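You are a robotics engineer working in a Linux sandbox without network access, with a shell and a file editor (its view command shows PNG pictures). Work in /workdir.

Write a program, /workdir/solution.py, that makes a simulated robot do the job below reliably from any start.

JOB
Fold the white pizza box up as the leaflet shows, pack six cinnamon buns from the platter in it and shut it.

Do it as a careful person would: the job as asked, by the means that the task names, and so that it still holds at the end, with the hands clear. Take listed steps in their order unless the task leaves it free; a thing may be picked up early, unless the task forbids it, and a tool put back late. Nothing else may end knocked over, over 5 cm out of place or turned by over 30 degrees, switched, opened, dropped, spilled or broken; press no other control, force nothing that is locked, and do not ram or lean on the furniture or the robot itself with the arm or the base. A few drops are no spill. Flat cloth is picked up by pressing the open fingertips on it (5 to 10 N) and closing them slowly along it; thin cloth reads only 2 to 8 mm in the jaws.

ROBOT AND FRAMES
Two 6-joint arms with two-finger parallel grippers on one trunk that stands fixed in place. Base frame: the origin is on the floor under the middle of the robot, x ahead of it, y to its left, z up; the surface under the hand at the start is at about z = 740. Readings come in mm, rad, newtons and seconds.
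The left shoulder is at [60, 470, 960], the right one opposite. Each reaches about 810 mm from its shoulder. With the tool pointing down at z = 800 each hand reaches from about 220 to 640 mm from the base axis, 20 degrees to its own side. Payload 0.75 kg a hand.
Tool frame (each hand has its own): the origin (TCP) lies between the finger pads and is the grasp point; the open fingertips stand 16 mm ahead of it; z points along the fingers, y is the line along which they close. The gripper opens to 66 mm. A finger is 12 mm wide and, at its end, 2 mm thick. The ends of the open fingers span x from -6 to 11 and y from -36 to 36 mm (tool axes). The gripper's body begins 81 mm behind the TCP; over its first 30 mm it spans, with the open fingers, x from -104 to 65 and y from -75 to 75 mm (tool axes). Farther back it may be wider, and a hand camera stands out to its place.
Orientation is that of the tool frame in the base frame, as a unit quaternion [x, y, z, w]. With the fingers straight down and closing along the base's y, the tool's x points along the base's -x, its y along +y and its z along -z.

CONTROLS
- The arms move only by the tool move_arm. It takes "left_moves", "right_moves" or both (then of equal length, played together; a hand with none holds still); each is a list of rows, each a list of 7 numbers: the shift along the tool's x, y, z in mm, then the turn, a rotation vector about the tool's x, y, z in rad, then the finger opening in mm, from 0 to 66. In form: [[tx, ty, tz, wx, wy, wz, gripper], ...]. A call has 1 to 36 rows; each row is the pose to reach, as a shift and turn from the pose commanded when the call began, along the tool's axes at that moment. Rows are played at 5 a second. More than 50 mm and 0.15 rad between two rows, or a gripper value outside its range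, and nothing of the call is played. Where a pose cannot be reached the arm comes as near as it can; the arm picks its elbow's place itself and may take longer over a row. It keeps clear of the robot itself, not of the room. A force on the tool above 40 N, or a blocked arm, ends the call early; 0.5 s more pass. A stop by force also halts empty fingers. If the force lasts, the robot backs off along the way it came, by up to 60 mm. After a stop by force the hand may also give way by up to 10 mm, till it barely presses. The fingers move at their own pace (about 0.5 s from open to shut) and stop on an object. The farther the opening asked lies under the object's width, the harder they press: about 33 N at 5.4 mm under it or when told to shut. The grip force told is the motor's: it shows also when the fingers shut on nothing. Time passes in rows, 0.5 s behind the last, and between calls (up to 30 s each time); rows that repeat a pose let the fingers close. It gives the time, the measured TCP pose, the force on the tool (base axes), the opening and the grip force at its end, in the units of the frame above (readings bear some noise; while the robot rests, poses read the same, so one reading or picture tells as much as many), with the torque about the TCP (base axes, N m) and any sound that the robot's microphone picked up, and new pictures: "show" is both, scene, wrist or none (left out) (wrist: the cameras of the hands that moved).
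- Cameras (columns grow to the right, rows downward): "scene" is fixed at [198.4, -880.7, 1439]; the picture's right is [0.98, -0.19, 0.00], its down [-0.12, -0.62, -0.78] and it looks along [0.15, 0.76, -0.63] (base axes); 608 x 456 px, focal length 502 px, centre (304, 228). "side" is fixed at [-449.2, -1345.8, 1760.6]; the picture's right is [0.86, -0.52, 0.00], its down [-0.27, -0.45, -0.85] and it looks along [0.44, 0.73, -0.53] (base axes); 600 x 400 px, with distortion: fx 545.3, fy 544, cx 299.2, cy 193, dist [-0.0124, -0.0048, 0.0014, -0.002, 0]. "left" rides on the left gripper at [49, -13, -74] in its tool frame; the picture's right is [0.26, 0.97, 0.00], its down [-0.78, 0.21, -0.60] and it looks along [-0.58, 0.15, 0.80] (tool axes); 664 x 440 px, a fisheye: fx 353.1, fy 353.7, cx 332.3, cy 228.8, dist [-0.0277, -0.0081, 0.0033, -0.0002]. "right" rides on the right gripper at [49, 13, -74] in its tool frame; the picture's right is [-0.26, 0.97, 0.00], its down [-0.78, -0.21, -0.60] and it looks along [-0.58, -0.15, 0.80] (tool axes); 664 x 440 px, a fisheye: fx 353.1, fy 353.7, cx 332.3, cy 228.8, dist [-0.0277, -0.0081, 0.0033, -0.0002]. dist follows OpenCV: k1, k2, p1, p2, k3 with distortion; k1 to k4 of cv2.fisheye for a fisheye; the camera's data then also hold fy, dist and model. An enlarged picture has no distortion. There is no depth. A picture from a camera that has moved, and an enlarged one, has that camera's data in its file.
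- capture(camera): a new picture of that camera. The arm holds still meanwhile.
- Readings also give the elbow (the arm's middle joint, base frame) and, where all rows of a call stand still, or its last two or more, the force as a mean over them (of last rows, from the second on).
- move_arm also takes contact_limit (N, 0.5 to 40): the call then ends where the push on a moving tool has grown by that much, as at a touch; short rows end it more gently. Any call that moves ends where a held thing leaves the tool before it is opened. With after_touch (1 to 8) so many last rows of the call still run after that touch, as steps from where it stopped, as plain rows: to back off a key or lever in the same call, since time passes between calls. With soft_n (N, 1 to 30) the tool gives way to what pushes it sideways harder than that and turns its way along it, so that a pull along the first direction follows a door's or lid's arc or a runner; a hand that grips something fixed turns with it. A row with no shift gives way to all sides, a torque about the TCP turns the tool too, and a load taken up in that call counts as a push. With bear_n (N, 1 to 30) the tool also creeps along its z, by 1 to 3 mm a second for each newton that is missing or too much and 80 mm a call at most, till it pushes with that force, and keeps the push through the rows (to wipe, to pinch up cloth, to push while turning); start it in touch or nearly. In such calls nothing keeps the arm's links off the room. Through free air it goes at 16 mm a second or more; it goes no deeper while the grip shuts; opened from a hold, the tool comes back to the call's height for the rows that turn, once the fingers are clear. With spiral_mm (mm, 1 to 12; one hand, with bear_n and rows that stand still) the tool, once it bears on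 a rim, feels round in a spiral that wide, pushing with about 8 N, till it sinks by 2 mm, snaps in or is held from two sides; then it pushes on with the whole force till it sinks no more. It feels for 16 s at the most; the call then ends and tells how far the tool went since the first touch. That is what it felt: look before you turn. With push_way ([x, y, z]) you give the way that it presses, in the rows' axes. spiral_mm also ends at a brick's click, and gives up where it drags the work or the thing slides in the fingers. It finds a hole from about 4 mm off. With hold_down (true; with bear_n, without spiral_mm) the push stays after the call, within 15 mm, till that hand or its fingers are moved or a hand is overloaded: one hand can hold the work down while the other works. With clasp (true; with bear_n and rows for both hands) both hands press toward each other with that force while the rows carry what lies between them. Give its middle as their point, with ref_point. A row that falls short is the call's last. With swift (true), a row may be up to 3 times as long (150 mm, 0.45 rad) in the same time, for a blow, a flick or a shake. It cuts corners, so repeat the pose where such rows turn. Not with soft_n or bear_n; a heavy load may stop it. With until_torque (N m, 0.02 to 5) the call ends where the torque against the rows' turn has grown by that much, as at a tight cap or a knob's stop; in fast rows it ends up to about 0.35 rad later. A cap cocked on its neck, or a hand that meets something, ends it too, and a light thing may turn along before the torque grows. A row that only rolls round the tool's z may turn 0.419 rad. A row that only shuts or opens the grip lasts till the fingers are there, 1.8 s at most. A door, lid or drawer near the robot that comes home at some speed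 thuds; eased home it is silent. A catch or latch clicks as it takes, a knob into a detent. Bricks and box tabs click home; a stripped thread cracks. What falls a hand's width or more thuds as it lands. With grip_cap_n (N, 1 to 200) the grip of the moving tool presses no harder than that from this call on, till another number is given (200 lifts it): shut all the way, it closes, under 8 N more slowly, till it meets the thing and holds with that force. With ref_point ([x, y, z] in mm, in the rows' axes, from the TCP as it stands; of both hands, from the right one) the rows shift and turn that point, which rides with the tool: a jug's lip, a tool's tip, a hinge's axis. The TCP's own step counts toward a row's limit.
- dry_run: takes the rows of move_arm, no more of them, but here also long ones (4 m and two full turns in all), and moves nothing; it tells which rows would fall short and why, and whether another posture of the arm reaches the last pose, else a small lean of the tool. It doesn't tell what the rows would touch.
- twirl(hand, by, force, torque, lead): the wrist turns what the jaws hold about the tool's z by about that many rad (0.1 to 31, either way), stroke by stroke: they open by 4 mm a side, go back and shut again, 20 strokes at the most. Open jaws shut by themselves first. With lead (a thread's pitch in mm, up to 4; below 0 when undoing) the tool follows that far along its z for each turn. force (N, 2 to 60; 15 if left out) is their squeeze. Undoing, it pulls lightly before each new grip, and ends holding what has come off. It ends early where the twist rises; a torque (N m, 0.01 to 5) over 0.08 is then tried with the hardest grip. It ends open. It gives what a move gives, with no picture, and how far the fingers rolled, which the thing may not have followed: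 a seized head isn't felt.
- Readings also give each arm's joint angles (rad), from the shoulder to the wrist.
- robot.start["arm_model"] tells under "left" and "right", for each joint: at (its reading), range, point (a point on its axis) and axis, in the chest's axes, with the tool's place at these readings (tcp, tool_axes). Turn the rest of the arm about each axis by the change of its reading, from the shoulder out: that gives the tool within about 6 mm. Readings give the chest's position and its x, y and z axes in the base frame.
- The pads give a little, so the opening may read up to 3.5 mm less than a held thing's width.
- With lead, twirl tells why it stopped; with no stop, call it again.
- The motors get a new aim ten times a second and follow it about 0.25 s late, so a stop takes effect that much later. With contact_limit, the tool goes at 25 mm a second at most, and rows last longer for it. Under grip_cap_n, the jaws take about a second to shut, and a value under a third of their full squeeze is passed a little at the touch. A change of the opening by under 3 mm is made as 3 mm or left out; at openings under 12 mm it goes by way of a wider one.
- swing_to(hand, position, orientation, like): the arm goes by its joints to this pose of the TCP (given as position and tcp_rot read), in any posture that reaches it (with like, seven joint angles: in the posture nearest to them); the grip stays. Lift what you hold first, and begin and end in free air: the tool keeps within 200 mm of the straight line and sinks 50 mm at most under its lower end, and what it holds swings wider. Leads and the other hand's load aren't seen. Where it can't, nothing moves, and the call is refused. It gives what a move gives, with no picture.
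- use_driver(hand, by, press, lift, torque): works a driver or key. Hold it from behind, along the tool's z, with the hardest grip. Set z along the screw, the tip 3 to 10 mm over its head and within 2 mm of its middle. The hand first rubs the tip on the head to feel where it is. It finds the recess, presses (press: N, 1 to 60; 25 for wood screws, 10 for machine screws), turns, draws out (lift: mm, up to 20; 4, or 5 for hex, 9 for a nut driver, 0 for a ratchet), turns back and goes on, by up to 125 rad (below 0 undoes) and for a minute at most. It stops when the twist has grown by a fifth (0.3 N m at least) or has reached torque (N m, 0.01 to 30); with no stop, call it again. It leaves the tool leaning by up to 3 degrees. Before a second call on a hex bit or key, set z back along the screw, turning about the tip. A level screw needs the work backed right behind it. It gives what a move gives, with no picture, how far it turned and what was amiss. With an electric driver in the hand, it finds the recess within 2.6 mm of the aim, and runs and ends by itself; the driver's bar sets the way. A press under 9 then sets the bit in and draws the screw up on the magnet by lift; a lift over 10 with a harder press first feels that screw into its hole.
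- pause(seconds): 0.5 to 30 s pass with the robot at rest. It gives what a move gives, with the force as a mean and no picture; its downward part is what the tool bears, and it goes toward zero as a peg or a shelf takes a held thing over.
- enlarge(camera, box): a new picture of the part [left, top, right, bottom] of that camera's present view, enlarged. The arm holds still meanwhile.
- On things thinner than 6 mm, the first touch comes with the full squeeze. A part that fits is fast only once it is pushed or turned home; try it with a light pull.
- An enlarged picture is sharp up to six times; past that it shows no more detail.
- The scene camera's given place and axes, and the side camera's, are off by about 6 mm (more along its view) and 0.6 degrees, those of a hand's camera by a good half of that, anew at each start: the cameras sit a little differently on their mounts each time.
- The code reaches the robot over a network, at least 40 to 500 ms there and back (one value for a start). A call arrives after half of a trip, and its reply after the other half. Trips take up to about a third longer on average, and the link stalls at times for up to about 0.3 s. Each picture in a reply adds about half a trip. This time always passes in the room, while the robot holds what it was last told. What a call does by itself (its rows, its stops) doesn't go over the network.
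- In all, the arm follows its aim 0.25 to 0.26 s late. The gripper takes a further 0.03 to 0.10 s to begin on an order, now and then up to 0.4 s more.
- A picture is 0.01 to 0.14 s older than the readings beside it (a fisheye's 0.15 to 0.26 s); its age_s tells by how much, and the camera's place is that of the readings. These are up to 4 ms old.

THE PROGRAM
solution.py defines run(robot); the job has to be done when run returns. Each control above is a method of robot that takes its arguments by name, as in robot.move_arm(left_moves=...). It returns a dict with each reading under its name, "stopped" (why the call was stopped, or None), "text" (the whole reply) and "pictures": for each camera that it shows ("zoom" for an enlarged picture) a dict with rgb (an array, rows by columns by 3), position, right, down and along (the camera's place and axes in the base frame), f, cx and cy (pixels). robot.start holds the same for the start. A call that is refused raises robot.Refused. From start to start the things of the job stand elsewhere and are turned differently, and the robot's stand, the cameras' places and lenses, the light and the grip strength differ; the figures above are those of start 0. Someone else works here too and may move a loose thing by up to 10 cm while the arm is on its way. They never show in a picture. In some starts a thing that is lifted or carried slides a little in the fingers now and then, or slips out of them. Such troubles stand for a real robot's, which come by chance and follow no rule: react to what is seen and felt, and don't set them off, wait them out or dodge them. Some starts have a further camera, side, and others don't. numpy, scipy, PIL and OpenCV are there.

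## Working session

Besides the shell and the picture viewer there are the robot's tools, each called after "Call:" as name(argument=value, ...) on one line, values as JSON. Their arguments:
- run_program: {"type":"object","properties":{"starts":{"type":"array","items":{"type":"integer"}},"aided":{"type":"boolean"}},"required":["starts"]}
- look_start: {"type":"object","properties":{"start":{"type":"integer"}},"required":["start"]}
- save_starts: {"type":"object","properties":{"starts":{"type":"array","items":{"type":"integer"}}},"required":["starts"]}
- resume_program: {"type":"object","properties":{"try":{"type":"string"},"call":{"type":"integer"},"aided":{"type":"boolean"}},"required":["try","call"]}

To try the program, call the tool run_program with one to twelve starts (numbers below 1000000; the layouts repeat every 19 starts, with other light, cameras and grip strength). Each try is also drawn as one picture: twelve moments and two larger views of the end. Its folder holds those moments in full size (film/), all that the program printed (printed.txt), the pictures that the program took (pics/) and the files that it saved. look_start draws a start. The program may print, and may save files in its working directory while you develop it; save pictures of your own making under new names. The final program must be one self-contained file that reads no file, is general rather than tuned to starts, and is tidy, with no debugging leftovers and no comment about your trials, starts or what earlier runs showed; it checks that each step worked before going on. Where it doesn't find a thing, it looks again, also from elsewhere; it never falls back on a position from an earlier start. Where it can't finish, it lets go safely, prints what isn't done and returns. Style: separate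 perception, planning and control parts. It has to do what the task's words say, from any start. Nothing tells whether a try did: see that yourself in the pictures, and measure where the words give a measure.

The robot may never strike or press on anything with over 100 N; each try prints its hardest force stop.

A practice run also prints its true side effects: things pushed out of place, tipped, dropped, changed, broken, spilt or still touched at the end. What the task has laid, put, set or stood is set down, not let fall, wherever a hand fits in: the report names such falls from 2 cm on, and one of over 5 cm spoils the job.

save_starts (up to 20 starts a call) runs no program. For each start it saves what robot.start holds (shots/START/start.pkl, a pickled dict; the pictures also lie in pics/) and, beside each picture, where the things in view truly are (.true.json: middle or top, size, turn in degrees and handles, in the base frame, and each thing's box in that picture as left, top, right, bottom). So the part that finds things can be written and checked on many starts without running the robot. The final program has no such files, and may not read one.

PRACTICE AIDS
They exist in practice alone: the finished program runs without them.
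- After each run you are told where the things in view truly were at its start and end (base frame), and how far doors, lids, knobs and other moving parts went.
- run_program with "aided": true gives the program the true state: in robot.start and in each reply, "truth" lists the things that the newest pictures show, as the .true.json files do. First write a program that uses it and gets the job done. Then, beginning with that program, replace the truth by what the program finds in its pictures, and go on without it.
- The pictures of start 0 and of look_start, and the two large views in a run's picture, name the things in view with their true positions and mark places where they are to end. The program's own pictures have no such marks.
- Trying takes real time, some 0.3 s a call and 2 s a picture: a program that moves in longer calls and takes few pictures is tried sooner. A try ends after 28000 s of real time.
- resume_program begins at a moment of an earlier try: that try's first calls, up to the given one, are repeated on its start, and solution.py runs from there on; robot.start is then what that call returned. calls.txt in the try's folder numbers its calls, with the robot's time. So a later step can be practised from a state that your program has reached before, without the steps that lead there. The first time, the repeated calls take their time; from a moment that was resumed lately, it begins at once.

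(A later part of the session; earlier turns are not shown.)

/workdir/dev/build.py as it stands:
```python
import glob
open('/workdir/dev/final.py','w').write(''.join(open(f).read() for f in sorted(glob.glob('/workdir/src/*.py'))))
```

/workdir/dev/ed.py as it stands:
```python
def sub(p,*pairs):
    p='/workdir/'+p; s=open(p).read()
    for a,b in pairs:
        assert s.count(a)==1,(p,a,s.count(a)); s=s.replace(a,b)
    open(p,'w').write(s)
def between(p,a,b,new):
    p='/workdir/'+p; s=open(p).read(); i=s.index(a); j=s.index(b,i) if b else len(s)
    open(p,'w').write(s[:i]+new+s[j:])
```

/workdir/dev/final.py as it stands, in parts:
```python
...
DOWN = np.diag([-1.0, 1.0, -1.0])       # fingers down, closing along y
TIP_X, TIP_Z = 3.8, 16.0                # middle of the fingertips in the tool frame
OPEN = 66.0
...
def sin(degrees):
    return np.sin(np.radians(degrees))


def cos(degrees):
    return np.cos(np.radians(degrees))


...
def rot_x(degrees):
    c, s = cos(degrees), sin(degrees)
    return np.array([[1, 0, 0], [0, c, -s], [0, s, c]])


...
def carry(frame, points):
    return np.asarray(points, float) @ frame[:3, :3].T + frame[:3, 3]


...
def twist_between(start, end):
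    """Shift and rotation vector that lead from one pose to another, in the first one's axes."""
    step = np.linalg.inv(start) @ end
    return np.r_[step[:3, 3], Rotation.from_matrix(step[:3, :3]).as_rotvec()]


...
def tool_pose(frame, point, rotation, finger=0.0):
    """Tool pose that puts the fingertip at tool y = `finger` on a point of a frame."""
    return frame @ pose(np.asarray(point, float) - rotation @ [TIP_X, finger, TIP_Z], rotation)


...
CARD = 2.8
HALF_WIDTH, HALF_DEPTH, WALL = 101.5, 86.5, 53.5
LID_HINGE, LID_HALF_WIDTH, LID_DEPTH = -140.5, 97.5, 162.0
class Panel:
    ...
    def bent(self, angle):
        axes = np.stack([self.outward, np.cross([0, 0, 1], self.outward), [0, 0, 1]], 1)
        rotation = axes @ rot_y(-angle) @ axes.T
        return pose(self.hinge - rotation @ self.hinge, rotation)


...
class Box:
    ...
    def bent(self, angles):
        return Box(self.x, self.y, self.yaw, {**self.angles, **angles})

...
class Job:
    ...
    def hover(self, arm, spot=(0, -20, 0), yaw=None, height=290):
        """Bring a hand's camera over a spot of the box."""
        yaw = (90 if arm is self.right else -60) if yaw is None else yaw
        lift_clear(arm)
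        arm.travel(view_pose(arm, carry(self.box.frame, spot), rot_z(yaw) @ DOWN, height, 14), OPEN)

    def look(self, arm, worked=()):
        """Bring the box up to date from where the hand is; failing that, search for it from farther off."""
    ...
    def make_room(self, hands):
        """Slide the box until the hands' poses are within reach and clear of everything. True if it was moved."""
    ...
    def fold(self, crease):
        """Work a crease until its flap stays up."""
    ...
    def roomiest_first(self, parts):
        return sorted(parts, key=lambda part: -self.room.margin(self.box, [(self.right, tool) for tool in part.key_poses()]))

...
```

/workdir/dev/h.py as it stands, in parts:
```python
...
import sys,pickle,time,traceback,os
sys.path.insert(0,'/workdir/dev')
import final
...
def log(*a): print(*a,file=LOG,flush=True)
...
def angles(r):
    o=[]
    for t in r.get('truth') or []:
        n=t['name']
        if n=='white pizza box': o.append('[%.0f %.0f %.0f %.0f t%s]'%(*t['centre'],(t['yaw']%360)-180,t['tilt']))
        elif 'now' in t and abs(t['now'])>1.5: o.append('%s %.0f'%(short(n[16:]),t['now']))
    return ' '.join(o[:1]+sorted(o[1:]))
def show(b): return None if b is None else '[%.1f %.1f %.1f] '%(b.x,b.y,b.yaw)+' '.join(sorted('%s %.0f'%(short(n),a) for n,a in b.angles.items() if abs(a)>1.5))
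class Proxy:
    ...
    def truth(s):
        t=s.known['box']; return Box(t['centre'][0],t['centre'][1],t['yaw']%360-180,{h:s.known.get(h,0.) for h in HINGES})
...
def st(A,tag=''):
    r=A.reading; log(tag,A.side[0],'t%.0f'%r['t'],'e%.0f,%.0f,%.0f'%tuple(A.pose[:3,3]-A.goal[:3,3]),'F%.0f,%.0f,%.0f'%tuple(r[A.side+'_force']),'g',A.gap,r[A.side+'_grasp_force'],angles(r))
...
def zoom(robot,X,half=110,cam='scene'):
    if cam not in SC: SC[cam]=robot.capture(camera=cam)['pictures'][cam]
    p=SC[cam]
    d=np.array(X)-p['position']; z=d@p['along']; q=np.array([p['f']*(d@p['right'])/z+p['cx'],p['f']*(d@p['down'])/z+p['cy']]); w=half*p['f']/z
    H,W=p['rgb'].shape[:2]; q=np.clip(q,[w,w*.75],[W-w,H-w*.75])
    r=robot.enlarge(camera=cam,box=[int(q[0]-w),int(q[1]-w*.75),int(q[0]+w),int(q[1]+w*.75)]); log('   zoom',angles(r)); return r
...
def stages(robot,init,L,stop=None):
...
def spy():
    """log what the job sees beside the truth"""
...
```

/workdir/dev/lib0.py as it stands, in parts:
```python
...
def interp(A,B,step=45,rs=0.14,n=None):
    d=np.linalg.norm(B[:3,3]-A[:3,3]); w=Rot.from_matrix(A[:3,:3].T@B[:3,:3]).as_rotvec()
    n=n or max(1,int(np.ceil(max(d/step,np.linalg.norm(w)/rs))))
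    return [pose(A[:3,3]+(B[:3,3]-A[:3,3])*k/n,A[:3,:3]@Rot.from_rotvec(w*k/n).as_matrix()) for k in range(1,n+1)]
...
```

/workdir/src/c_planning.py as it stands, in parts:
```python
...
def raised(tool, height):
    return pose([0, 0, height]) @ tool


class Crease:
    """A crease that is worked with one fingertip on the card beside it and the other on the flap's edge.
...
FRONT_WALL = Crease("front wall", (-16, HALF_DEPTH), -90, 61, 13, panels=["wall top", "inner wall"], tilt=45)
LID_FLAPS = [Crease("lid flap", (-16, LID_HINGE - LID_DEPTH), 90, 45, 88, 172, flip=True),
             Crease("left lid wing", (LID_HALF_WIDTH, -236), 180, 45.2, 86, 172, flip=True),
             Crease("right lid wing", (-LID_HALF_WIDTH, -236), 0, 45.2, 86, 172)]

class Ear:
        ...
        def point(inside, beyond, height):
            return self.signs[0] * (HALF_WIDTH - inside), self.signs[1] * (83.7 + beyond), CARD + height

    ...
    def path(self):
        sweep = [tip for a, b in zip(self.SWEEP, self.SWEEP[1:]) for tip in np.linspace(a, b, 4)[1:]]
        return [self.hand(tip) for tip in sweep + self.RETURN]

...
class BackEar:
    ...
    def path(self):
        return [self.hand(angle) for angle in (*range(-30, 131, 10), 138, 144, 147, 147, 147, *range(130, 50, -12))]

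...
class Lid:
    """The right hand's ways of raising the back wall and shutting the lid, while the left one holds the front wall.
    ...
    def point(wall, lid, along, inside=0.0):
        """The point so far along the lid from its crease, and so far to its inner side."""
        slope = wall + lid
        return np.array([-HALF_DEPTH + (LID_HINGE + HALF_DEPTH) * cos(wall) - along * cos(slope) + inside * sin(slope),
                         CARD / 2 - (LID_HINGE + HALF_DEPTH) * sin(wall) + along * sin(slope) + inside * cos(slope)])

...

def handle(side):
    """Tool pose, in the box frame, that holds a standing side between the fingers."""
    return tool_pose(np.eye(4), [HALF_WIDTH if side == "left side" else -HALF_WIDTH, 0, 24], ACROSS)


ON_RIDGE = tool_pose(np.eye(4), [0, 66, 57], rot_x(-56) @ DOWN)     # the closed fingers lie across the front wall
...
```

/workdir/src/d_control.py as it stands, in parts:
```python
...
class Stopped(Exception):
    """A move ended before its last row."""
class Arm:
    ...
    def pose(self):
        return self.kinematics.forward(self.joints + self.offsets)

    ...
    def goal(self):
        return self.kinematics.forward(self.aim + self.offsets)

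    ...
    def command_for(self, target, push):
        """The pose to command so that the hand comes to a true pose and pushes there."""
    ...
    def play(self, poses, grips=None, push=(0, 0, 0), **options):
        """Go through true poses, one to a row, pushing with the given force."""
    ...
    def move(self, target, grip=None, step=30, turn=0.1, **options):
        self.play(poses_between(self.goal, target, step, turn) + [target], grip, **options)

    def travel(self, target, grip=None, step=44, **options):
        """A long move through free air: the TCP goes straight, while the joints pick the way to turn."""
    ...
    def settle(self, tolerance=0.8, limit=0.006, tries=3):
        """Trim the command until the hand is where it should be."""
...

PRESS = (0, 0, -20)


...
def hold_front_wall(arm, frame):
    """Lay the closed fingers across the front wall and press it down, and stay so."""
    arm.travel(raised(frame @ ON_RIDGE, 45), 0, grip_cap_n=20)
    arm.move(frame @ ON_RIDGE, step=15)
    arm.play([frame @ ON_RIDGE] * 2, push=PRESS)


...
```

```bash
cd /workdir; sed -n '1,23p;34,38p;66,87p;141,154p;215,274p' dev/x.py
```

```text
from h import *
def hold(J):
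    R,L=J.right,J.left
    hands=[(L,t) for t in RollOver.key_poses()]+[(R,RollOver.HOLD)]
    J.make_room(hands); log('margin',J.room.margin(J.box,hands))
    T=J.frame@RollOver.HOLD; R.travel(raised(T,CLEAR),10); R.move(T); R.play([T]*2,push=(0,0,-20)); st(R,'hold')
    L.travel(view_pose(L,carry(J.box.frame,[0,110,0]),rot_z(-70)@DOWN,240,30),OPEN); J.look(L)
def vh(J,A):
    F=np.linalg.inv(J.frame)@A.pose; return ' '.join('(%.0f,%.0f)'%tuple(carry(F,[TIP_X,k*A.gap/2,TIP_Z])[1:]) for k in (-1,1))
def front(J): zoom(J.robot,carry(J.box.frame,[0,80,30]),150)
def follow(J,P,tag):
    L=J.left
    for p,g in P:
        L.follow([J.frame@p],[g]); st(L,tag+' '+vh(J,L))
def raising(J):
    L=J.left; T=J.frame@RollOver.approach(); L.travel(raised(T,CLEAR),OPEN,grip_cap_n=25); L.move(T); L.settle(1.5); st(L,'down')
    J.push=np.zeros(3); follow(J,RollOver.raising(),'raise'); front(J)
def rolling(J):
    L=J.left; P=RollOver.rolling()
    follow(J,P[:4],'roll'); front(J); follow(J,P[4:7],'roll'); front(J); follow(J,P[7:],'roll'); front(J)
    L.grip(0); st(L,'squeeze'); front(J)
def release(J):
    L=J.left; L.grip(30); st(L,'open'); lift_clear(L); st(L,'up'); front(J)
def square(J):
    for c in SIDES:
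        J.hover(J.right); J.look(J.right); J.make_room([(J.right,handle(c.name))])
        with J.working(J.right): square_side(J.right,c.name,J.frame)
    J.hover(J.right); J.look(J.right,[c.name for c in SIDES])
def ridge(J):
    L=J.left
    P=[RollOver.hand((88,h),inner) for h,inner in ((42,(58,90)),(41,(66,80)),(40,(72,70)),(40,(74,65)))]
    follow(J,P,'ridge'); p,g=RollOver.hand((87,39),(73,63))
    L.play([J.frame@p]*3,g,(0,-2,-8)); st(L,'p8 '+vh(J,L))
    L.play([J.frame@p]*3,g,(0,-4,-20)); st(L,'p20 '+vh(J,L))
    L.reading=J.robot.pause(seconds=10); st(L,'wait '+vh(J,L)); front(J)
def square2(J):
    R,L=J.right,J.left
    lift_clear(R); st(R,'R up')
    for s,name in ((1,'left side'),(-1,'right side')):
        T=J.frame@tool_pose(np.eye(4),[s*(HALF_WIDTH-1),-45,24],rot_y(-s*3)@rot_x(15)@ACROSS)
        log('margin',J.room.margin(J.box,[(R,np.linalg.inv(J.frame)@T)]))
        R.travel(raised(T,CLEAR-24),56); R.move(T); R.settle(1.5); st(R,'at')
        R.grip(0,grip_cap_n=12); st(R,'grip'); R.grip(44); st(R,'open'); lift_clear(R)
    T=J.frame@RollOver.HOLD; R.travel(raised(T,CLEAR),10); R.move(T); R.play([T]*2,push=(0,0,-20)); st(R,'hold'); st(L,vh(J,L)); front(J)
def rolling2(J):
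    L=J.left; L.play([L.pose]*2,L.gap,(0,-2,-6)); st(L,'ease '+vh(J,L))
    P=[RollOver.hand((87,h),inner) for h,inner in ((35,(64,52)),(34,(58,45)),(32,(59,39)),(30,(62,35)),(27,(66,31)),(25,(71,28)),(25,(77,26)))]
    for k,(p,g) in enumerate(P):
        L.follow([J.frame@p],[g]); st(L,'roll '+vh(J,L))
    front(J); L.grip(0); st(L,'squeeze'); L.reading=J.robot.pause(seconds=3); st(L,'wait'); front(J)
def seat(J):
    R,L=J.right,J.left; J.robot.verbose=True; L.trim*=0
    def at(h): return J.frame@tool_pose(np.eye(4),[-15,83.5,h],DOWN@rot_y(-25))
    L.grip(13); L.move(at(10),step=8); L.settle(1.5,L.LOAD_TRIM); st(L,'low '+vh(J,L))
    L.play([at(5)]*3,13,(0,0,-16)); st(L,'on base '+vh(J,L))
    L.grip(0,grip_cap_n=5); st(L,'light '+vh(J,L))
    lift_clear(R,120); st(R,'R up')
    v=carry(np.linalg.inv(J.frame)@L.pose,[TIP_X,0,TIP_Z])[1]
    T=J.frame@tool_pose(np.eye(4),[82,v-2,58],rot_y(18)@rot_z(35)@DOWN)
    R.travel(raised(pose([0,-90,0])@T,50),0,grip_cap_n=20); R.travel(raised(T,20)); R.move(raised(T,6)); R.settle(1); st(R,'over')
    for F in (8,14,20,25,29):
        R.play([raised(T,-F/10)]*3,0,(0,0,-F)); st(R,'push %d '%F+vh(J,R))
    L.grip(0,grip_cap_n=20); st(L,'close'); front(J)
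    R.move(raised(T,20)); R.travel(raised(pose([0,-90,0])@T,50)); st(R,'off')
def release(J):
    L=J.left; L.grip(24); fine(J,'open'); front(J)
def seat2(J):
    R,L=J.right,J.left; J.robot.verbose=False
    v=carry(np.linalg.inv(J.frame)@L.pose,[TIP_X,0,TIP_Z])[1]
    T=J.frame@tool_pose(np.eye(4),[82,v-4,58],rot_y(18)@rot_z(35)@DOWN)
    R.travel(raised(T,20)); R.move(raised(T,6)); R.settle(1)
    def press(F): R.play([raised(T,-F/8)]*3,0,(0,0,-F)); fine(J,'push %d %.0f '%(F,R.reading['right_force'][2])+vh(J,R))
    press(14); L.grip(15)
    L.play([J.frame@tool_pose(np.eye(4),[-15,v,14],rot_x(2)@DOWN@rot_y(-25))]*3,15); fine(J,'lean '+vh(J,L))
    for F in (16,):
        press(F)
        L.grip(0,grip_cap_n=9); L.reading=J.robot.pause(seconds=.5); fine(J,'close')
    with contextlib.suppress(Stopped):
        for F in (20,23,26,28): press(F)
    tab(J,56)
    L.grip(15); L.reading=J.robot.pause(seconds=1); R.reading=L.reading; fine(J,'open '+vh(J,R)); tab(J,56)
    R.move(raised(T,20)); R.travel(raised(pose([0,-90,0])@T,50)); fine(J,'off')
def ltruth(J): J.box=J.box.bent({**RollOver.LOCKED})
FIX=tool_pose(np.eye(4),[-5,30,CARD+1],rot_x(-22)@DOWN@rot_y(-15))
def fixture(J):
    L=J.left; T=J.frame@FIX; L.travel(raised(T,CLEAR),0,grip_cap_n=20); L.move(T); L.play([T]*2,push=(0,0,-18)); st(L,'fix')
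def bears(J):
    R,L=J.right,J.left; J.robot.verbose=False; L.grip(50); lift_clear(L); ltruth(J); L.travel(raised(J.frame@FIX,160))
    J.hover(R,(0,-60,0),0); J.look(R); fixture(J)
    for s,name in ((1,'left back ear'),(-1,'right back ear')):
        def at(a,r=40,h=34): return J.frame@tool_pose(np.eye(4),[s*(HALF_WIDTH-r*sin(a)),-83.7-r*cos(a),h],rot_x(15)@DOWN)
        log('margin',J.room.margin(J.box,[(R,np.linalg.inv(J.frame)@at(-40))]))
        R.travel(raised(at(-40),80),0,grip_cap_n=20); R.move(at(-40)); st(R,'down')
        R.play([at(a) for a in range(-30,131,10)]); st(R,'130')
        for a in (138,144):
            R.play([at(a)]*2); st(R,'%d'%a)
        R.play([at(a) for a in range(130,50,-12)]); st(R,'back'); lift_clear(R)
    J.hover(R,(0,-100,0),0); J.look(R,['left back ear','right back ear']); zoom(J.robot,carry(J.box.frame,[0,-60,30]),170)
    lift_clear(L); J.park(L)
def flaps(J):
    for c in LID_FLAPS: c.goal=88; c.overfold=172; J.fold(c)
    zoom(J.robot,carry(J.box.frame,[0,-160,30]),220)
def bench(J):
    R=J.right; c=LID_FLAPS[1]
    for cap,F,dt in ((8,16,0),(8,22,0),(12,22,-.6)):
        R.travel(J.frame@c.hand(7,0,OPEN,CLEAR),OPEN); J.box=J.box.bent({c.name:0.}); J.look(R)
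        p=Pinch(R,J.frame,c,J.box); p.tilt+=dt; final.PRESS=(0,0,-F)
        R.travel(raised(p.hand(p.tilt,p.gap),75),p.gap); touch_down(R,p.hand(p.tilt,p.gap),p.gap)
        def s(tag):
            T=np.linalg.inv(J.frame@c.frame)@R.pose; B=J.robot.truth()
            log(tag,' '.join('(%.1f,%.1f)'%tuple(carry(T,[TIP_X,k*R.gap/2,TIP_Z])[[0,2]]) for k in (-1,1)),'g',R.gap,R.reading['right_grasp_force'],'F%.0f,%.0f,%.0f'%tuple(R.reading['right_force']),'w',J.robot.known.get(c.name),B.x)
        span=p.inset+p.overhang; s('down'); p.rock((p.tilt,span+.5,1),grip_cap_n=cap); s('near')
        R.grip(span-24); s('grip'); g=R.gap
        if cap==8 and F==16: zoom(J.robot,carry(J.frame,[125,-236,5]),50)
        for t,pace in ((-1,.7),(1,.7),(3,1),(6,1.2),(10,2),(16,2)):
            p.rock((t,g,pace),squeeze=span-24); s('t%d'%t)
            if R.gap<g-8: break
        p.let_go(); lift_clear(R)
def bears2(J):
    f=J.roomiest_first; J.roomiest_first=lambda parts:parts[:1]; J.fold_back_ears(); del J.roomiest_first
def flaps(J):
    for c in J.roomiest_first(LID_FLAPS): J.fold(c)
    zoom(J.robot,carry(J.box.frame,[0,-160,30]),220)
BW=np.array([-HALF_DEPTH,CARD/2])
```

```bash
cd /workdir; cat src/b_perception.py
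```

```text
# ======================================================================================
# Perception
# ======================================================================================

WORK_AREA = Grid((120, 820), (-760, 380), 3.0)


def given_place(picture):
    u, _, v = np.linalg.svd(np.stack([picture["right"], picture["down"], picture["along"]], 1))
    return pose(picture["position"], u @ v)


class Picture:
    """A picture with its lens and with the place of its camera in the base frame."""

    def __init__(self, data, place=None, fingers=()):
        self.place = given_place(data) if place is None else place
        self.fisheye = data.get("model") == "fisheye"
        self.lens = np.array([data["f"], data.get("fy", data["f"])])
        self.centre = np.array([data["cx"], data["cy"]]) - 0.5
        self.distortion = np.asarray(data.get("dist", np.zeros(5)), float)
        self.rgb = gaussian_filter(np.asarray(data["rgb"], np.float32), (0.7, 0.7, 0))
        whiteness = self.rgb[..., 2] - 0.45 * self.rgb[..., 0]
        self.whiteness = whiteness / max(np.percentile(whiteness, 95), 10)
        spread = self.rgb[..., 0] - self.rgb[..., 2]
        dark = (self.rgb.max(-1) < 0.33 * np.percentile(self.rgb.max(-1), 90)) & (spread < 0.3 * self.rgb[..., 0] + 3)
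        hidden = cv2.erode(dark.astype(np.uint8), np.ones((7, 7)))
        for corners in fingers:
            cv2.fillConvexPoly(hidden, cv2.convexHull(np.int32(self.pixels(corners))), 1)
        self.hidden = cv2.dilate(hidden, np.ones((13, 13)))

    def pixels(self, points, place=None):
        x, y, z = np.moveaxis(carry(np.linalg.inv(self.place if place is None else place), points), -1, 0)
        k = self.distortion
        if self.fisheye:
            radius = np.hypot(x, y) + 1e-9
            angle = np.minimum(np.arctan2(radius, z), 1.45)
            scale = angle * np.polyval([*k[3::-1], 1], angle ** 2) / radius
            x, y = x * scale, y * scale
        else:
            x, y = (np.clip(c / np.maximum(z, 1e-3), -1.2, 1.2) for c in (x, y))
            square = x * x + y * y
            scale = np.polyval([k[4], k[1], k[0], 1], square)
            x, y = (x * scale + 2 * k[2] * x * y + k[3] * (square + 2 * x * x),
                    y * scale + k[2] * (square + 2 * y * y) + 2 * k[3] * x * y)
        return np.stack([x, y], -1) * self.lens + self.centre

    @staticmethod
    def sample(image, pixels, order=1, outside=0):
        return map_coordinates(image, [pixels[..., 1], pixels[..., 0]], order=order, cval=outside)

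    def shows(self, pixels):
        return self.sample(self.hidden, pixels, 0, 1) == 0

    def from_above(self, grid, height):
        """The picture laid on a level plane, and a mask of the cells that it shows."""
        pixels = self.pixels(grid.points(height)).astype(np.float32)
        return cv2.remap(self.rgb, pixels[..., 0], pixels[..., 1], cv2.INTER_LINEAR), self.shows(pixels)

    def steps(self, image, pixels, normals, reach):
        """Where the image falls most steeply along each normal: the distance and the fall."""
        along = np.arange(-reach - 1, reach + 1.01, 0.5)
        probes = pixels[:, None] + normals[:, None] * along[:, None]
        values = self.sample(image, probes)
        fall = (values[:, :-2] - values[:, 2:]) * (1 - 0.4 * (along[1:-1] / reach) ** 2)
        best, row = np.clip(fall.argmax(1), 1, fall.shape[1] - 2), np.arange(len(fall))
        before, peak, after = (fall[row, best + k] for k in (-1, 0, 1))
        shift = np.clip((before - after) / (2 * (before - 2 * peak + after) - 1e-9), -1, 1)
        return along[1:-1][best] + shift / 2, np.where(peak >= np.maximum(before, after), peak, 0)


def pixel_normals(picture, points, tangents, toward):
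    """The pixels of edge points, and the edges' normals there, on the side of the given vectors."""
    pixels = picture.pixels(points)
    normals = unit((picture.pixels(points + 0.1 * tangents) - pixels)[:, ::-1] * [1, -1])
    sides = np.sum(normals * (picture.pixels(points + 0.1 * toward) - pixels), 1)
    return pixels, normals * np.where(sides < 0, -1, 1)[:, None]


class Edges:
    """The points of the box's edges that a picture should show between white card and anything else."""

    def __init__(self, picture, box, names=PANELS):
        frames, eye, panels = box.panel_frames(), picture.place[:3, 3], [PANELS[name] for name in names]
        owners = np.concatenate([[panel.name] * len(panel.points) for panel in panels])
        local = np.concatenate([panel.points for panel in panels])
        in_hole = np.concatenate([panel.in_hole for panel in panels])
        points = np.concatenate([carry(frames[panel.name], panel.points) for panel in panels])
        tangents = np.concatenate([panel.tangents @ frames[panel.name][:3, :3].T for panel in panels])
        outward = np.concatenate([panel.normals @ frames[panel.name][:3, :3].T for panel in panels])
        rays, distance = unit(points - eye), np.linalg.norm(points - eye, axis=1)
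        across = unit(np.cross(rays, tangents))
        across *= np.where(np.sum(across * outward, 1) < 0, -1, 1)[:, None]
        near_in, white_in = box.first_hits(eye, rays - across * 0.4 / picture.lens[0])
        near_out, white_out = box.first_hits(eye, rays + across * 0.4 / picture.lens[0])
        white_out &= ~in_hole
        in_view = (np.minimum(near_in, near_out) > distance - 6) & (box.first_hits(eye, rays)[0] > distance - 1)
        pixels, normals = pixel_normals(picture, points, tangents, across * np.where(white_in, 1, -1)[:, None])
        keep = (white_in != white_out) & in_view & picture.shows(pixels)
        self.picture, self.owners, self.local = picture, owners[keep], local[keep]
        self.points, self.pixels, self.normals = points[keep], pixels[keep], normals[keep]

    def points_of(self, box):
        frames, points = box.panel_frames(), np.zeros_like(self.local)
        for name in set(self.owners):
            points[self.owners == name] = carry(frames[name], self.local[self.owners == name])
        return points

    def contrast(self, pixels, width):
        """How much whiter the picture is on the card's side of each point, from 0 to 1."""
        inside, outside = (self.picture.sample(self.picture.whiteness, pixels + k * width * self.normals, 0)
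                           for k in (-1, 1))
        drop = (inside - outside) / np.maximum(inside, 0.3)
        return np.where(self.picture.shows(pixels), np.clip((drop - 0.15) / 0.35, 0, 1), 0.3)

    def measure(self, reach):
        """How far the picture's edges lie from the points, and which were found."""
        offsets, fall = self.picture.steps(self.picture.whiteness, self.pixels, self.normals, reach)
        return offsets, (fall > 0.04) & self.picture.shows(self.pixels + self.normals * offsets[:, None])

    def agreement(self, tolerance=1.2):
        offsets, found = self.measure(3)
        return found & (abs(offsets) < tolerance)


def fit_edges(picture, box, hinges, spread, reaches):
    """Fit the camera's place (6 numbers), the box's place (3) and some hinges to the picture's edges.

    `spread` is how far each number may be off. Returns the box, the camera's place and the covariance.
    """
    place, spread = picture.place, np.asarray(spread, float)

    def state(change):
        change = change * spread
        angles = {name: box.angles[name] + c for name, c in zip(hinges, change[9:])}
        moved = box.moved(box.x + change[6], box.y + change[7], box.yaw + change[8]).bent(angles)
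        return moved, place @ from_twist(change[:6])

    change, information = np.zeros(len(spread)), np.eye(len(spread))
    for reach in reaches:
        current, picture.place = state(change)
        edges = Edges(picture, current)
        offsets, found = edges.measure(reach)

        def shifts(trial):
            moved, camera = state(trial)
            return np.sum((picture.pixels(edges.points_of(moved), camera) - edges.pixels) * edges.normals, 1)

        slopes = np.stack([shifts(change + 0.01 * axis) / 0.01 for axis in np.eye(len(change))], 1)
        step, scale = np.zeros(len(change)), max(0.4, reach / 4)
        for _ in range(5):
            weights = found / (scale ** 2 + (slopes @ step - offsets) ** 2) / 4
            information = slopes.T @ (slopes * weights[:, None]) + np.eye(len(change))
            step = np.linalg.solve(information, slopes.T @ (weights * offsets) - change)
        change = change + step
    fitted, picture.place = state(change)
    return fitted, picture.place, np.linalg.inv(information) * np.outer(spread, spread)


def search_place(picture, box, names, shift, turn, count=8):
    """The place near the given one at which the named panels best match the picture."""
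    edges = Edges(picture, box, names)
    local = carry(np.linalg.inv(box.frame), edges.points)
    shifts = np.array(list(itertools.product(*[np.linspace(-shift, shift, 2 * count + 1)] * 2, [0])))
    width = max(2.0, 0.7 * shift / count * picture.lens[0] / np.linalg.norm(box.frame[:3, 3] - picture.place[:3, 3]))
    best, best_score = box, -1
    for yaw in box.yaw + np.linspace(-turn, turn, 2 * count + 1):
        points = carry(on_table(box.x, box.y, yaw), local) + shifts[:, None]
        scores = edges.contrast(picture.pixels(points), width).sum(1)
        if scores.max() > best_score:
            best_score, (x, y, _) = scores.max(), shifts[scores.argmax()]
            best = box.moved(box.x + x, box.y + y, yaw)
    return best


def search_angle(picture, box, hinge):
    """The box with the angle of this hinge that best matches the picture. The inner wall bends with the wall top."""
    def bent(angle, share):
        return box.bent({hinge: (1 - share) * angle, **({"wall top": share * angle} if share else {})})

    def score(candidate, width):
        edges = Edges(picture, bent(*candidate), hanging_on([hinge]))
        return np.sum(np.maximum(edges.contrast(edges.pixels, width), edges.contrast(edges.pixels, 2)) - 0.4)

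    shares = (0.1, 0.3, 0.5) if hinge == "inner wall" else (0,)
    rough = sorted(itertools.product(range(0, 113, 4), shares[::2]), key=lambda candidate: -score(candidate, 5))[:2]
    fine = {(angle + step, share) for angle, _ in rough for step in range(-2, 3) for share in shares}
    best = max(fine, key=lambda candidate: score(candidate, 2))
    return bent(*best) if score(best, 2) > 3 else box


def track_box(picture, box, worked=(), shift=20, turn=5):
    """The box as a picture shows it, given roughly where it is; None if the picture doesn't match.

    The hinges named in `worked` may have any angle and have to be in sight. Beside the box comes the
    frame in which the hand that took the picture will meet it.
    """
    place, camera_and_box = picture.place, [1.0] * 3 + [0.002] * 3 + [8, 8, 2]
    box = search_place(picture, box, [name for name in PANELS if name not in hanging_on(worked)], shift, turn)
    doubtful = list(worked)
    for attempt in range(2):
        for hinge in doubtful:
            box = search_angle(picture, box, hinge)
        loose = [name for name in HINGES if name in worked or box.angles[name]
                 or name.endswith("ear") and box.angles[PANELS[name].parent] > 60]
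        box = fit_edges(picture, box, loose, camera_and_box + [4] * len(loose), (max(6, shift / 4), 5, 4, 3, 2))[0]
        edges = Edges(picture, box)
        agreement = edges.agreement()
        votes = {name: agreement[edges.owners == name] for name in loose if name != "wall top"}
        doubtful = [name for name in votes if len(votes[name]) > 5 and votes[name].mean() < 0.35]
        frame, picture.place = place @ np.linalg.inv(picture.place) @ box.frame, place
        if not doubtful:
            break
    seen = all(agreement[np.isin(edges.owners, hanging_on([name]))].sum() > 5 for name in worked)
    return (box, frame) if seen and agreement.sum() > 25 and agreement.mean() > 0.68 else None


def card_likeness(rgb):
    """From -1 for wood to 1 for white card, by the colours of a table that shows some of both."""
    blueness = (rgb[..., 2] + 2) / (rgb[..., 0] + 2)
    lit = blueness[rgb.max(-1) > 0.5 * np.percentile(rgb.max(-1), 95)]
    wood, card = np.percentile(lit, [20, 88])
    return np.clip((2 * blueness - wood - card) / max(card - wood, 0.1) * 2, -1, 1)


def find_blank(picture, box):
    """Look all over the table for the outline of the box. Returns the best place and its score."""
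    rgb, shown = picture.from_above(WORK_AREA, TABLE + CARD)
    likeness = np.float32(card_likeness(rgb) * shown)
    patch, best, best_score = Grid((-390, 391), (-390, 391), WORK_AREA.step), box, -1
    for yaw in range(-90, 91, 2):
        turned = box.moved(0, 0, yaw)
        inside = turned.footprint(patch)
        rim = turned.footprint(patch, 14) & ~inside
        template = np.float32(inside / inside.sum() - rim / rim.sum()) / 2
        scores = cv2.filter2D(likeness, -1, template, borderType=cv2.BORDER_CONSTANT)
        if scores.max() > best_score:
            best_score, best = scores.max(), box.moved(*WORK_AREA.xy.reshape(-1, 2)[scores.argmax()], yaw)
    return best, best_score


def sight_blank(picture, box):
    """Correct the place of a camera that may be some degrees off by the outline of the flat blank.

    Returns the covariance of that place, or None if the picture doesn't match.
    """
    edges = Edges(picture, box)
    turns = np.radians(list(itertools.product(np.arange(-9, 9.1, 1.0), np.arange(-9, 9.1, 1.0), range(-8, 9, 2))))
    places = [picture.place @ from_twist(np.r_[0, 0, 0, turn]) for turn in turns]
    picture.place = max(places, key=lambda place: edges.contrast(picture.pixels(edges.points, place), 5).sum())
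    covariance = fit_edges(picture, box, [], [15] * 3 + [0.05] * 3 + [1e-3] * 3, (10, 8, 6, 4, 3, 2, 2))[2]
    agreement = Edges(picture, box).agreement()
    return covariance[:6, :6] if agreement.sum() > 80 and agreement.mean() > 0.7 else None


def finger_edges(gap):
    """Points on the outlines of the fingertips as a hand camera sees them, with tangents and outward vectors."""
    rows = []
    for s in (-1, 1):
        y = s * (gap / 2 - 0.25)
        for start, along, steps, outward in (
                ([-1.25, y, TIP_Z], [1, 0, 0], np.linspace(1.5, 8.5, 8), [0, 0, 1]),
                ([-1.25, y, TIP_Z], [-0.35, s * 0.09, -1], np.linspace(2, 24, 10), [-1, 0, 0]),
                ([8.8, y + s * 1.2, TIP_Z], [0.19, s * 0.46, -1], np.linspace(3, 24, 10), [1, s, 0])):
            rows += [(np.add(start, np.multiply(along, step)), unit(along), outward) for step in steps]
    return np.array(rows, float).transpose(1, 0, 2)


def finger_hulls(tool, gap):
    corners = np.array([(-1.3, 0, 16), (8.8, 1.2, 16), (-27, 7, -58), (23, 36, -58), (23, 7, -58), (-20, 45, -58)])
    return [carry(tool, (corners + [0, gap / 2, 0]) * [1, s, 1]) for s in (-1, 1)]


MOUNT_SPREAD = np.array([2.5, 2.5, 5, 0.005, 0.005, 0.005])


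def sight_fingers(pictures, mount, gap):
    """Find the fingertips in a hand camera's pictures. Returns a function: mount -> errors in pixels."""
    points, tangents, outward = finger_edges(gap)
    picture = Picture({**pictures[0], "rgb": np.mean([data["rgb"] for data in pictures], 0)}, mount)
    darkness, change = -picture.rgb.mean(-1), np.zeros(6)
    for reach in (20, 12, 8, 5, 3, 3):
        picture.place = mount @ from_twist(change * MOUNT_SPREAD)
        pixels, normals = pixel_normals(picture, points, tangents, outward)
        offsets, fall = picture.steps(darkness, pixels, normals, reach)

        def errors(place):
            return (np.sum((picture.pixels(points, place) - pixels) * normals, 1) - offsets) * (fall > 3)

        change = least_squares(lambda c: np.r_[errors(mount @ from_twist(c * MOUNT_SPREAD)) / max(0.5, reach / 4), c],
                               change, loss="soft_l1").x
    return errors


def calibrate(arms, sightings, fingers, box):
    """Find each arm's joint offsets and camera mount from its sightings of the blank and of its fingertips.

    A sighting is (arm, joint readings, camera in the box frame, covariance). Returns the box and the misfit.
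    """
    joint_spread = np.radians([1.0, 0.5, 0.8, 2.5, 2.0, 2.5])
    noise = np.diag(np.r_[[0.4] * 3, [0.0012] * 3] ** 2)
    weights = [np.linalg.inv(np.linalg.cholesky(covariance + noise)) for *_, covariance in sightings]

    def unpack(x):
        parts = {arm: (part[:6] * joint_spread, arm.given_mount @ from_twist(part[6:] * MOUNT_SPREAD))
                 for arm, part in zip(arms, x[3:].reshape(-1, 12))}
        return parts, box.moved(box.x + 30 * x[0], box.y + 30 * x[1], box.yaw + 5 * x[2])

    def misfits(x):
        parts, placed = unpack(x)
        return np.array([weight @ twist_between(placed.frame @ camera,
                                                arm.kinematics.forward(joints + parts[arm][0]) @ parts[arm][1])
                         for (arm, joints, camera, _), weight in zip(sightings, weights)])

    def residuals(x):
        parts = unpack(x)[0]
        return np.concatenate([x, misfits(x).ravel()] + [fingers[arm](parts[arm][1]) / 0.7 for arm in fingers])

    solution = least_squares(residuals, np.zeros(3 + 12 * len(arms)), loss="soft_l1", f_scale=2).x
    parts, placed = unpack(solution)
    for arm in arms:
        arm.set_calibration(*parts[arm])
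    return placed, np.sqrt(np.mean(misfits(solution) ** 2, axis=1))


def standing_things(pictures, box):
    """Mask of the table's cells beside the flat blank on which something pale stands, such as the leaflet."""
    card, near = box.footprint(WORK_AREA), box.footprint(WORK_AREA, 6)
    around = box.footprint(WORK_AREA, 40) & ~near
    seen, wood = np.zeros((2, *WORK_AREA.shape))
    for picture in pictures:
        rgb, shown = picture.from_above(WORK_AREA, TABLE)
        if (shown & card).any() and (shown & around).any():
            blueness = (rgb[..., 2] + 2) / (rgb[..., 0] + 2)
            limit = 0.42 * np.median(blueness[shown & card]) + 0.58 * np.percentile(blueness[shown & around], 30)
            seen += shown
            wood += shown & (blueness < limit)
    pale = np.uint8((wood < 0.3 * seen) & ~near & (WORK_AREA.xy[..., 0] > 300))
    mask = np.zeros_like(pale)
    for outline in cv2.findContours(cv2.morphologyEx(pale, cv2.MORPH_OPEN, np.ones((5, 5))), cv2.RETR_EXTERNAL,
                                    cv2.CHAIN_APPROX_SIMPLE)[0]:
        if cv2.contourArea(outline) * WORK_AREA.step ** 2 > 2500:
            cv2.fillPoly(mask, [outline], 1)
    return mask > 0


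def platter_mask(grid, place, margin=0.0):
    local = carry(np.linalg.inv(place), grid.points(TABLE))
    return np.all(abs(local[..., :2]) < PLATTER / 2 + margin, -1)


def find_platter(picture):
    """The frame of the platter, a brown rectangle that is darker than the table all round; None if not seen."""
    rgb, shown = picture.from_above(WORK_AREA, PLATTER_TOP)
    level = np.log(rgb[..., 1] + 5)
    brown = (rgb[..., 0] > 1.2 * rgb[..., 1]) & shown
    patch, best, best_score = Grid((-180, 181), (-180, 181), WORK_AREA.step), None, 0.3
    for yaw in range(-90, 90, 2):
        place = on_table(0, 0, yaw)
        local = carry(np.linalg.inv(place), patch.points(TABLE))
        score = 0
        for axis, sign in itertools.product((0, 1), (-1, 1)):
            shift = sign * 5 * place[:2, axis] / WORK_AREA.step
            outer, inner = (cv2.warpAffine(np.float32(np.dstack([level, brown, shown])),
                                           np.c_[np.eye(2), -k * shift], level.shape[::-1]) for k in (1, -1))
            step = np.clip((outer[..., 0] - inner[..., 0]) / 0.25, 0, 1) * inner[..., 1] * outer[..., 2]
            edge = np.float32((abs(sign * local[..., axis] - PLATTER[axis] / 2) < 2)
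                              & (abs(local[..., 1 - axis]) < PLATTER[1 - axis] / 2))
            score = score + cv2.filter2D(step, -1, edge / edge.sum() / 4, borderType=cv2.BORDER_CONSTANT)
        score = gaussian_filter(score, 1.0)
        if score.max() > best_score:
            best_score, best = score.max(), on_table(*WORK_AREA.xy.reshape(-1, 2)[score.argmax()], yaw)
    return best


def find_buns(picture, floor, centre, reach):
    """The middles (x, y) of the buns that lie at about this height near a point, the clearest first.

    A bun shows as an orange patch whose edges, those of its spiral too, run round one point.
    """
    grid = Grid((centre[0] - reach, centre[0] + reach), (centre[1] - reach, centre[1] + reach), 1.0)
    offsets = Grid((-30, 31), (-30, 31), 1.0).xy @ [1, 1j]
    radius, around = abs(offsets), (offsets / np.maximum(abs(offsets), 1)) ** 2

    def roundness(height, inner, outer):
        rgb, shown = picture.from_above(grid, floor + height)
        slope_y, slope_x = np.gradient(np.log(rgb + 8), axis=(0, 1))
        slope = slope_x + 1j * slope_y
        edges = np.sum(slope ** 2, -1) / (np.sum(abs(slope) ** 2, -1) + 0.04 ** 2) * shown
        ring = (radius > inner) & (radius < outer)
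        orange = np.float32(shown & (rgb[..., 0] > 1.25 * rgb[..., 1]) & (rgb[..., 1] > 1.1 * rgb[..., 2]))
        return (sum(cv2.filter2D(part(edges), -1, part(around) * ring / ring.sum()) for part in (np.real, np.imag)),
                cv2.blur(orange, (30, 30)))

    spiral, orange = roundness(BUN_HEIGHT - 2, 5, 20)
    outline = roundness(BUN_HEIGHT / 2, BUN_RADIUS - 3, BUN_RADIUS + 2)[0]
    score, found = gaussian_filter(spiral + outline, 1.5) * (orange > 0.5), []
    while score.max() > 0.6:
        found.append(grid.xy.reshape(-1, 2)[score.argmax()])
        score[np.linalg.norm(grid.xy - found[-1], axis=-1) < 1.6 * BUN_RADIUS] = 0
    return np.reshape(found, (-1, 2))
```

```bash
cd /workdir; dev/M 40; grep -n "flap\|lf" runs/061_start12/log.txt | head -20
```

```text
runs/068_start12
== shut
under r t1668 e1,2,1 F2,-0,3 g 0.6 0.1 [433 -173 741 9 t0] l 11 lf 73 llw 88 
73 r t1671 e1,-0,1 F12,-2,-3 g 0.6 0.1 [433 -173 741 9 t0] l 15 lf 73 llw 88 rlw 90 
113 r t1673 e1,-2,2 F2,-0,3 g 0.6 0.0 [433 -173 741 9 t0] l 21 lf 74 llw 88 rlw 90 
150 r t1676 e2,1,2 F-8,-5,3 g 0.8 0.6 [433 -173 741 9 t0] l 58 lf 74 llw 88 rlw 90 
(-13,104) (-12,104) r t1676 e2,1,2 F-8,-5,3 g 0.8 0.6 [433 -173 741 9 t0] l 58 lf 74 llw 88 rlw 90 
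up l t1677 e1,-1,2 F1,-2,-6 g 0.6 0.1 [433 -171 741 9 t0] l 58 lf 74 llw 88 rlw 90 
before (111,106) (112,106) l t1679 e0,-0,1 F7,-9,-6 g 0.6 0.1 [433 -171 741 9 t0] bw 90 l 58 lf 74 llw 88 rlw 90 
tuck (63,95) (63,95) l t1681 e4,7,-12 F-11,15,1 g 0.0 0.0 [434 -170 741 9 t0] l 57 lf 102 llw 88 rlw 90 
   zoom [434 -170 741 9 t0] l 57 lf 102 llw 88 rlw 90 
65 (-15,104) (-15,104) r t1684 e4,-1,10 F-8,-7,11 g 0.0 25.6 [435 -169 741 9 t0] l 57 lf 103 llw 88 
   (63,87) (64,87) l t1685 e5,4,-6 F0,2,2 g 0.2 0.0 [435 -169 741 9 t0] l 60 lf 105 llw 88 
70 (-11,98) (-11,98) r t1686 e5,1,11 F-10,-9,11 g 0.0 26.0 [436 -168 741 9 t0] l 62 lf 105 llw 88 
   (66,75) (66,75) l t1687 e6,5,-5 F2,-1,2 g 0.2 0.0 [436 -168 741 9 t0] l 64 lf 105 llw 88 
75 (-7,91) (-7,91) r t1688 e5,2,11 F-2,-1,12 g 0.0 25.7 [436 -168 741 9 t0] l 67 lf 105 llw 88 
   (68,60) (69,60) l t1690 e5,5,-5 F0,1,2 g 0.4 0.1 [435 -169 741 9 t0] l 70 lf 106 llw 88 
79 (-4,84) (-4,84) r t1691 e5,2,10 F2,1,12 g 0.0 25.9 [435 -169 741 9 t0] l 72 lf 106 llw 88 
   (69,57) (69,57) l t1692 e4,5,-5 F0,1,3 g 0.0 0.1 [435 -169 741 9 t0] l 72 lf 106 llw 88 
82 (-4,74) (-4,74) r t1693 e4,1,5 F3,0,4 g 0.0 25.4 [435 -169 741 9 t0] bw 89 l 80 lf 110 
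   (68,58) (68,58) l t1695 e5,4,-4 F-9,12,4 g 0.4 0.1 [435 -169 741 9 t0] bw 89 l 81 lf 112 
   zoom [435 -169 741 9 t0] bw 89 l 81 lf 112 
L off l t1699 e2,-0,1 F9,-9,-6 g 0.6 0.1 [435 -169 741 9 t0] bw 89 l 82 lf 94 llw 88 rlw 90 
CKPT shut call 940 t1700 real 56 [435 -169 741 9 t0] bw 89 l 82 lf 94 llw 88 rlw 90 
== down
  . 941 r t1701 F2,0,5 g 0.0 26.0   [435 -169 741 9 t0] bw 89 l 85 lf 93 llw 88 rlw 90 
  . 942 r t1702 F3,1,4 g 0.0 25.6   [435 -169 741 9 t0] bw 89 l 88 lf 92 llw 88 rlw 90 
  . 943 r t1704 F-0,-1,7 g 0.0 25.8   [434 -170 741 9 t0] bw 89 l 93 lf 92 llw 88 
down (-4,54) (-4,54) r t1704 e0,-0,-3 F-0,-1,7 g 0.0 25.8 [434 -170 741 9 t0] bw 89 l 93 lf 92 llw 88 
   zoom [434 -170 741 9 t0] bw 89 l 93 lf 92 llw 88 
  . 946 r t1706 F-0,-1,-5 g 0.0 26.0   [434 -170 741 9 t0] bw 88 l 87 lf 92 llw 88 rlw 90 
ease r t1706 e1,1,2 F-0,-1,-5 g 0.0 26.0 [434 -170 741 9 t0] bw 88 l 87 lf 92 llw 88 rlw 90 
  . 947 r t1708 F-0,-2,-6 g 0.0 26.0   [434 -170 742 10 t0] bw 86 l 76 lf 92 llw 88 rlw 90 
ease r t1708 e1,0,2 F-0,-2,-6 g 0.0 26.0 [434 -170 742 10 t0] bw 86 l 76 lf 92 llw 88 rlw 90 
  . 948 r t1710 F1,-1,-6 g 0.0 25.9   [433 -168 741 10 t0] l 54 lf 92 llw 88 rlw 90 
   zoom [433 -168 741 10 t0] l 54 lf 92 llw 88 rlw 90 
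CKPT down call 951 t1716 real 20 [433 -168 741 10 t0] l 54 lf 92 llw 88 rlw 90 
9:== flaps
12:   top tilt 54 g 42 lf 57
13:look 677 r t1229 [380 -118 2] d3,-3,-0 z-0.2 a-0.0,-0.0 wt 90/84 lf 23/24
15:   top tilt 54 g 35 lf 88
16:look 692 r t1254 [379 -116 2] d3,-4,-0 z0.3 a0.0,0.0 wt 90/84 iw 90/95 lf 45/45
18:   top tilt 28 g 2 lf 116
19:look 705 r t1277 [378 -108 2] d2,-4,-0 z0.3 a0.0,0.0 wt 90/84 iw 90/95 lf 60/60
21:   top tilt 42 g 9 lf 164
22:look 715 r t1295 [377 -108 2] d3,-3,-0 z0.1 a0.0,-0.0 wt 90/84 lf 86/87
24:   top tilt 42 g 8 lf 166
25:look 725 r t1313 [376 -106 2] d3,-4,-1 z0.1 a0.0,0.0 wt 90/84 lf 91/92
50:  . 829 r t1518 F-6,-2,4 g 60.8 0.0 stopped in row 15 (right hand): the force on the tool passed its limit at 51 N (the readings are fro  [409 -192 742 0 t0] lbe 86 lf 92 llw 89 rbe 85 rlw 63 rs 89
53:  . 838 r t1532 F6,1,5 g 40.8 7.9 stopped in row 12 (right hand): the force on the tool passed its limit at 40 N (the readings are fro  [418 -180 742 6 t0] lbe 86 lf 92 llw 89 rbe 85 rlw 50 rs 89
65:   zoom [433 -172 742 9 t0] lbe 86 lf 92 llw 88 rbe 85 rlw 90 rs 89
66:CKPT flaps call 877 t1599 real 440 [433 -172 742 9 t0] lbe 86 lf 92 llw 88 rbe 85 rlw 90 rs 89
```

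```bash
cd /workdir; cat > /tmp/e.py <<'EOF'
import sys; sys.path.insert(0,'/workdir/dev')
from ed import *
sub('src/c_planning.py',
('''LID_FLAPS = [Crease("lid flap", (-16, LID_HINGE - LID_DEPTH), 90, 45, 88, 172, flip=True),
             Crease("left lid wing", (LID_HALF_WIDTH, -236), 180, 45.2, 86, 172, flip=True),
             Crease("right lid wing", (-LID_HALF_WIDTH, -236), 0, 45.2, 86, 172)]''',
'''WINGS = [Crease("left lid wing", (LID_HALF_WIDTH, -236), 180, 45.2, 86, 172, flip=True),
         Crease("right lid wing", (-LID_HALF_WIDTH, -236), 0, 45.2, 86, 172)]
FLAP = Crease("lid flap", (-16, LID_HINGE - LID_DEPTH), 90, 45, 33, flip=True)      # its spring holds the lid shut'''))
between('src/c_planning.py','''    @staticmethod
    def hand(point, lean, beyond=0.0, finger=0.0):''','''def handle(side):''',
'''    @staticmethod
    def hand(point, lean, finger=0.0):
        return tool_pose(np.eye(4), [0, *point], rot_x(-lean) @ DOWN, finger)

    @classmethod
    def by_flap(cls, slope):
        """The flap between the fingers, with the lid at this slope."""
        wall, lid, flap = min(slope, 90), max(slope - 90, 0), np.interp(slope, (0, 100), (55, 35))
        return cls.hand(cls.point(wall, lid, LID_DEPTH + 22 * cos(flap), 22 * sin(flap)), slope + flap - 90)

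    @classmethod
    def from_behind(cls, slope):
        """Tool pose and opening with the front finger on the lid; at last the other one stands behind the back wall."""
        wall, lid = min(slope, 90), max(slope - 90, 0)
        tip = cls.point(wall, lid, np.interp(lid, (0, 55), (138, 55)), -CARD / 2)
        lean = np.interp(lid, (0, 58, 80), (-50, -40, -22))
        backstop = (tip[0] + HALF_DEPTH + CARD / 2) / cos(lean)
        gap = np.interp(lid, (52, 58), (OPEN, min(OPEN, backstop)))
        return cls.hand(tip, lean, gap / 2), gap

    @classmethod
    def on_flap(cls, lid, flap):
        """The point of the flap's outer face on which the left hand pushes."""
        return cls.point(90, lid, LID_DEPTH + 32 * cos(flap) + CARD / 2 * sin(flap), 32 * sin(flap) - CARD / 2 * cos(flap))


''')
sub('src/d_control.py',('''PRESS = (0, 0, -20)
''','''def together(*moves):
    """Play (arm, poses, openings, push) for both hands in one call."""
    rows = {}
    for arm, poses, grips, push in moves:
        commands, grips = [arm.command_for(target, push) for target in poses], np.broadcast_to(grips, len(poses))
        rows[f"{arm.side}_moves"] = [[*map(float, twist_between(arm.command, command)), float(grip)]
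                                     for command, grip in zip(commands, grips)]
        arm.command, arm.opening = commands[-1], grips[-1]
    reading = arm.robot.move_arm(**rows)
    for arm, *_ in moves:
        arm.reading = reading
        if reading["stopped"]:
            arm.aim, arm.command = arm.joints, arm.read_pose
    if reading["stopped"]:
        raise Stopped(reading["stopped"])


PRESS = (0, 0, -20)
'''))
EOF
cat dev/ed.py; python3 /tmp/e.py; python3 dev/build.py
cat > dev/y.py <<'EOF'
from h import *
def vh(J,A):
    F=np.linalg.inv(J.robot.truth().frame)@A.pose; return ' '.join('(%.0f,%.0f)'%tuple(carry(F,[TIP_X,k*A.gap/2,TIP_Z])[1:]) for k in (-1,1))
def side(J): zoom(J.robot,carry(J.box.frame,[0,-30,70]),230)
def nop(J): pass
def wings(J):
    for c in J.roomiest_first(WINGS): J.fold(c)
    J.fold(FLAP)
def lift(J):
    R,L=J.right,J.left; J.robot.verbose=False
    J.make_room([(L,ON_RIDGE),(R,Lid.by_flap(0)),(R,Lid.by_flap(100))]); J.hover(R,(0,-150,0),0); J.look(R)
    hold_front_wall(L,J.frame); st(L,'hold '+vh(J,L))
    F=J.frame; T=F@Lid.by_flap(0)
    R.travel(raised(T@pose([0,0,-45]),60),30); R.move(T@pose([0,0,-45])); R.settle(1.5); R.move(T); R.grip(0,grip_cap_n=10); st(R,'grip')
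    for a in (5,30,55,80):
        R.play([F@Lid.by_flap(a+k) for k in (0,5,10,15,20)]); st(R,'lift')
    side(J); R.play([F@Lid.by_flap(a) for a in range(94,44,-7)]); st(R,'back')
    R.grip(36); st(R,'open'); R.move(R.goal@pose([0,0,-50])); st(R,'off'); side(J)
    J.box=J.box.bent({'lid':3.,'back wall':40.}); J.hover(R,(0,-150,0),0,400); J.look(R,['back wall']); log(show(J.box))
def sweep(J):
    R=J.right; F=J.frame; a0=J.box.angles['back wall']+.75*J.box.angles['lid']-8
    T=F@Lid.from_behind(a0)[0]
    R.travel(raised(T@pose([0,0,-90]),60),OPEN); R.move(T@pose([0,0,-90])); R.move(T); st(R,'under')
    P=np.r_[np.arange(a0,148,5),148,148]
    for k in range(0,len(P),8):
        p,g=zip(*[Lid.from_behind(a) for a in P[k:k+8]]); R.play([F@t for t in p],g,grip_cap_n=20); st(R,'%.0f '%P[k:k+8][-1]+vh(J,R))
    side(J)
EOF
cat > solution.py <<'EOF'
import sys; sys.path.insert(0,'/workdir/dev')
from y import *
spy()
def run(robot): stages(robot,Job,[('bears2',nop),('wings',wings),('lift',lift),('sweep',sweep)])
EOF
```

```text
def sub(p,*pairs):
    p='/workdir/'+p; s=open(p).read()
    for a,b in pairs:
        assert s.count(a)==1,(p,a,s.count(a)); s=s.replace(a,b)
    open(p,'w').write(s)
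def between(p,a,b,new):
    p='/workdir/'+p; s=open(p).read(); i=s.index(a); j=s.index(b,i) if b else len(s)
    open(p,'w').write(s[:i]+new+s[j:])
```

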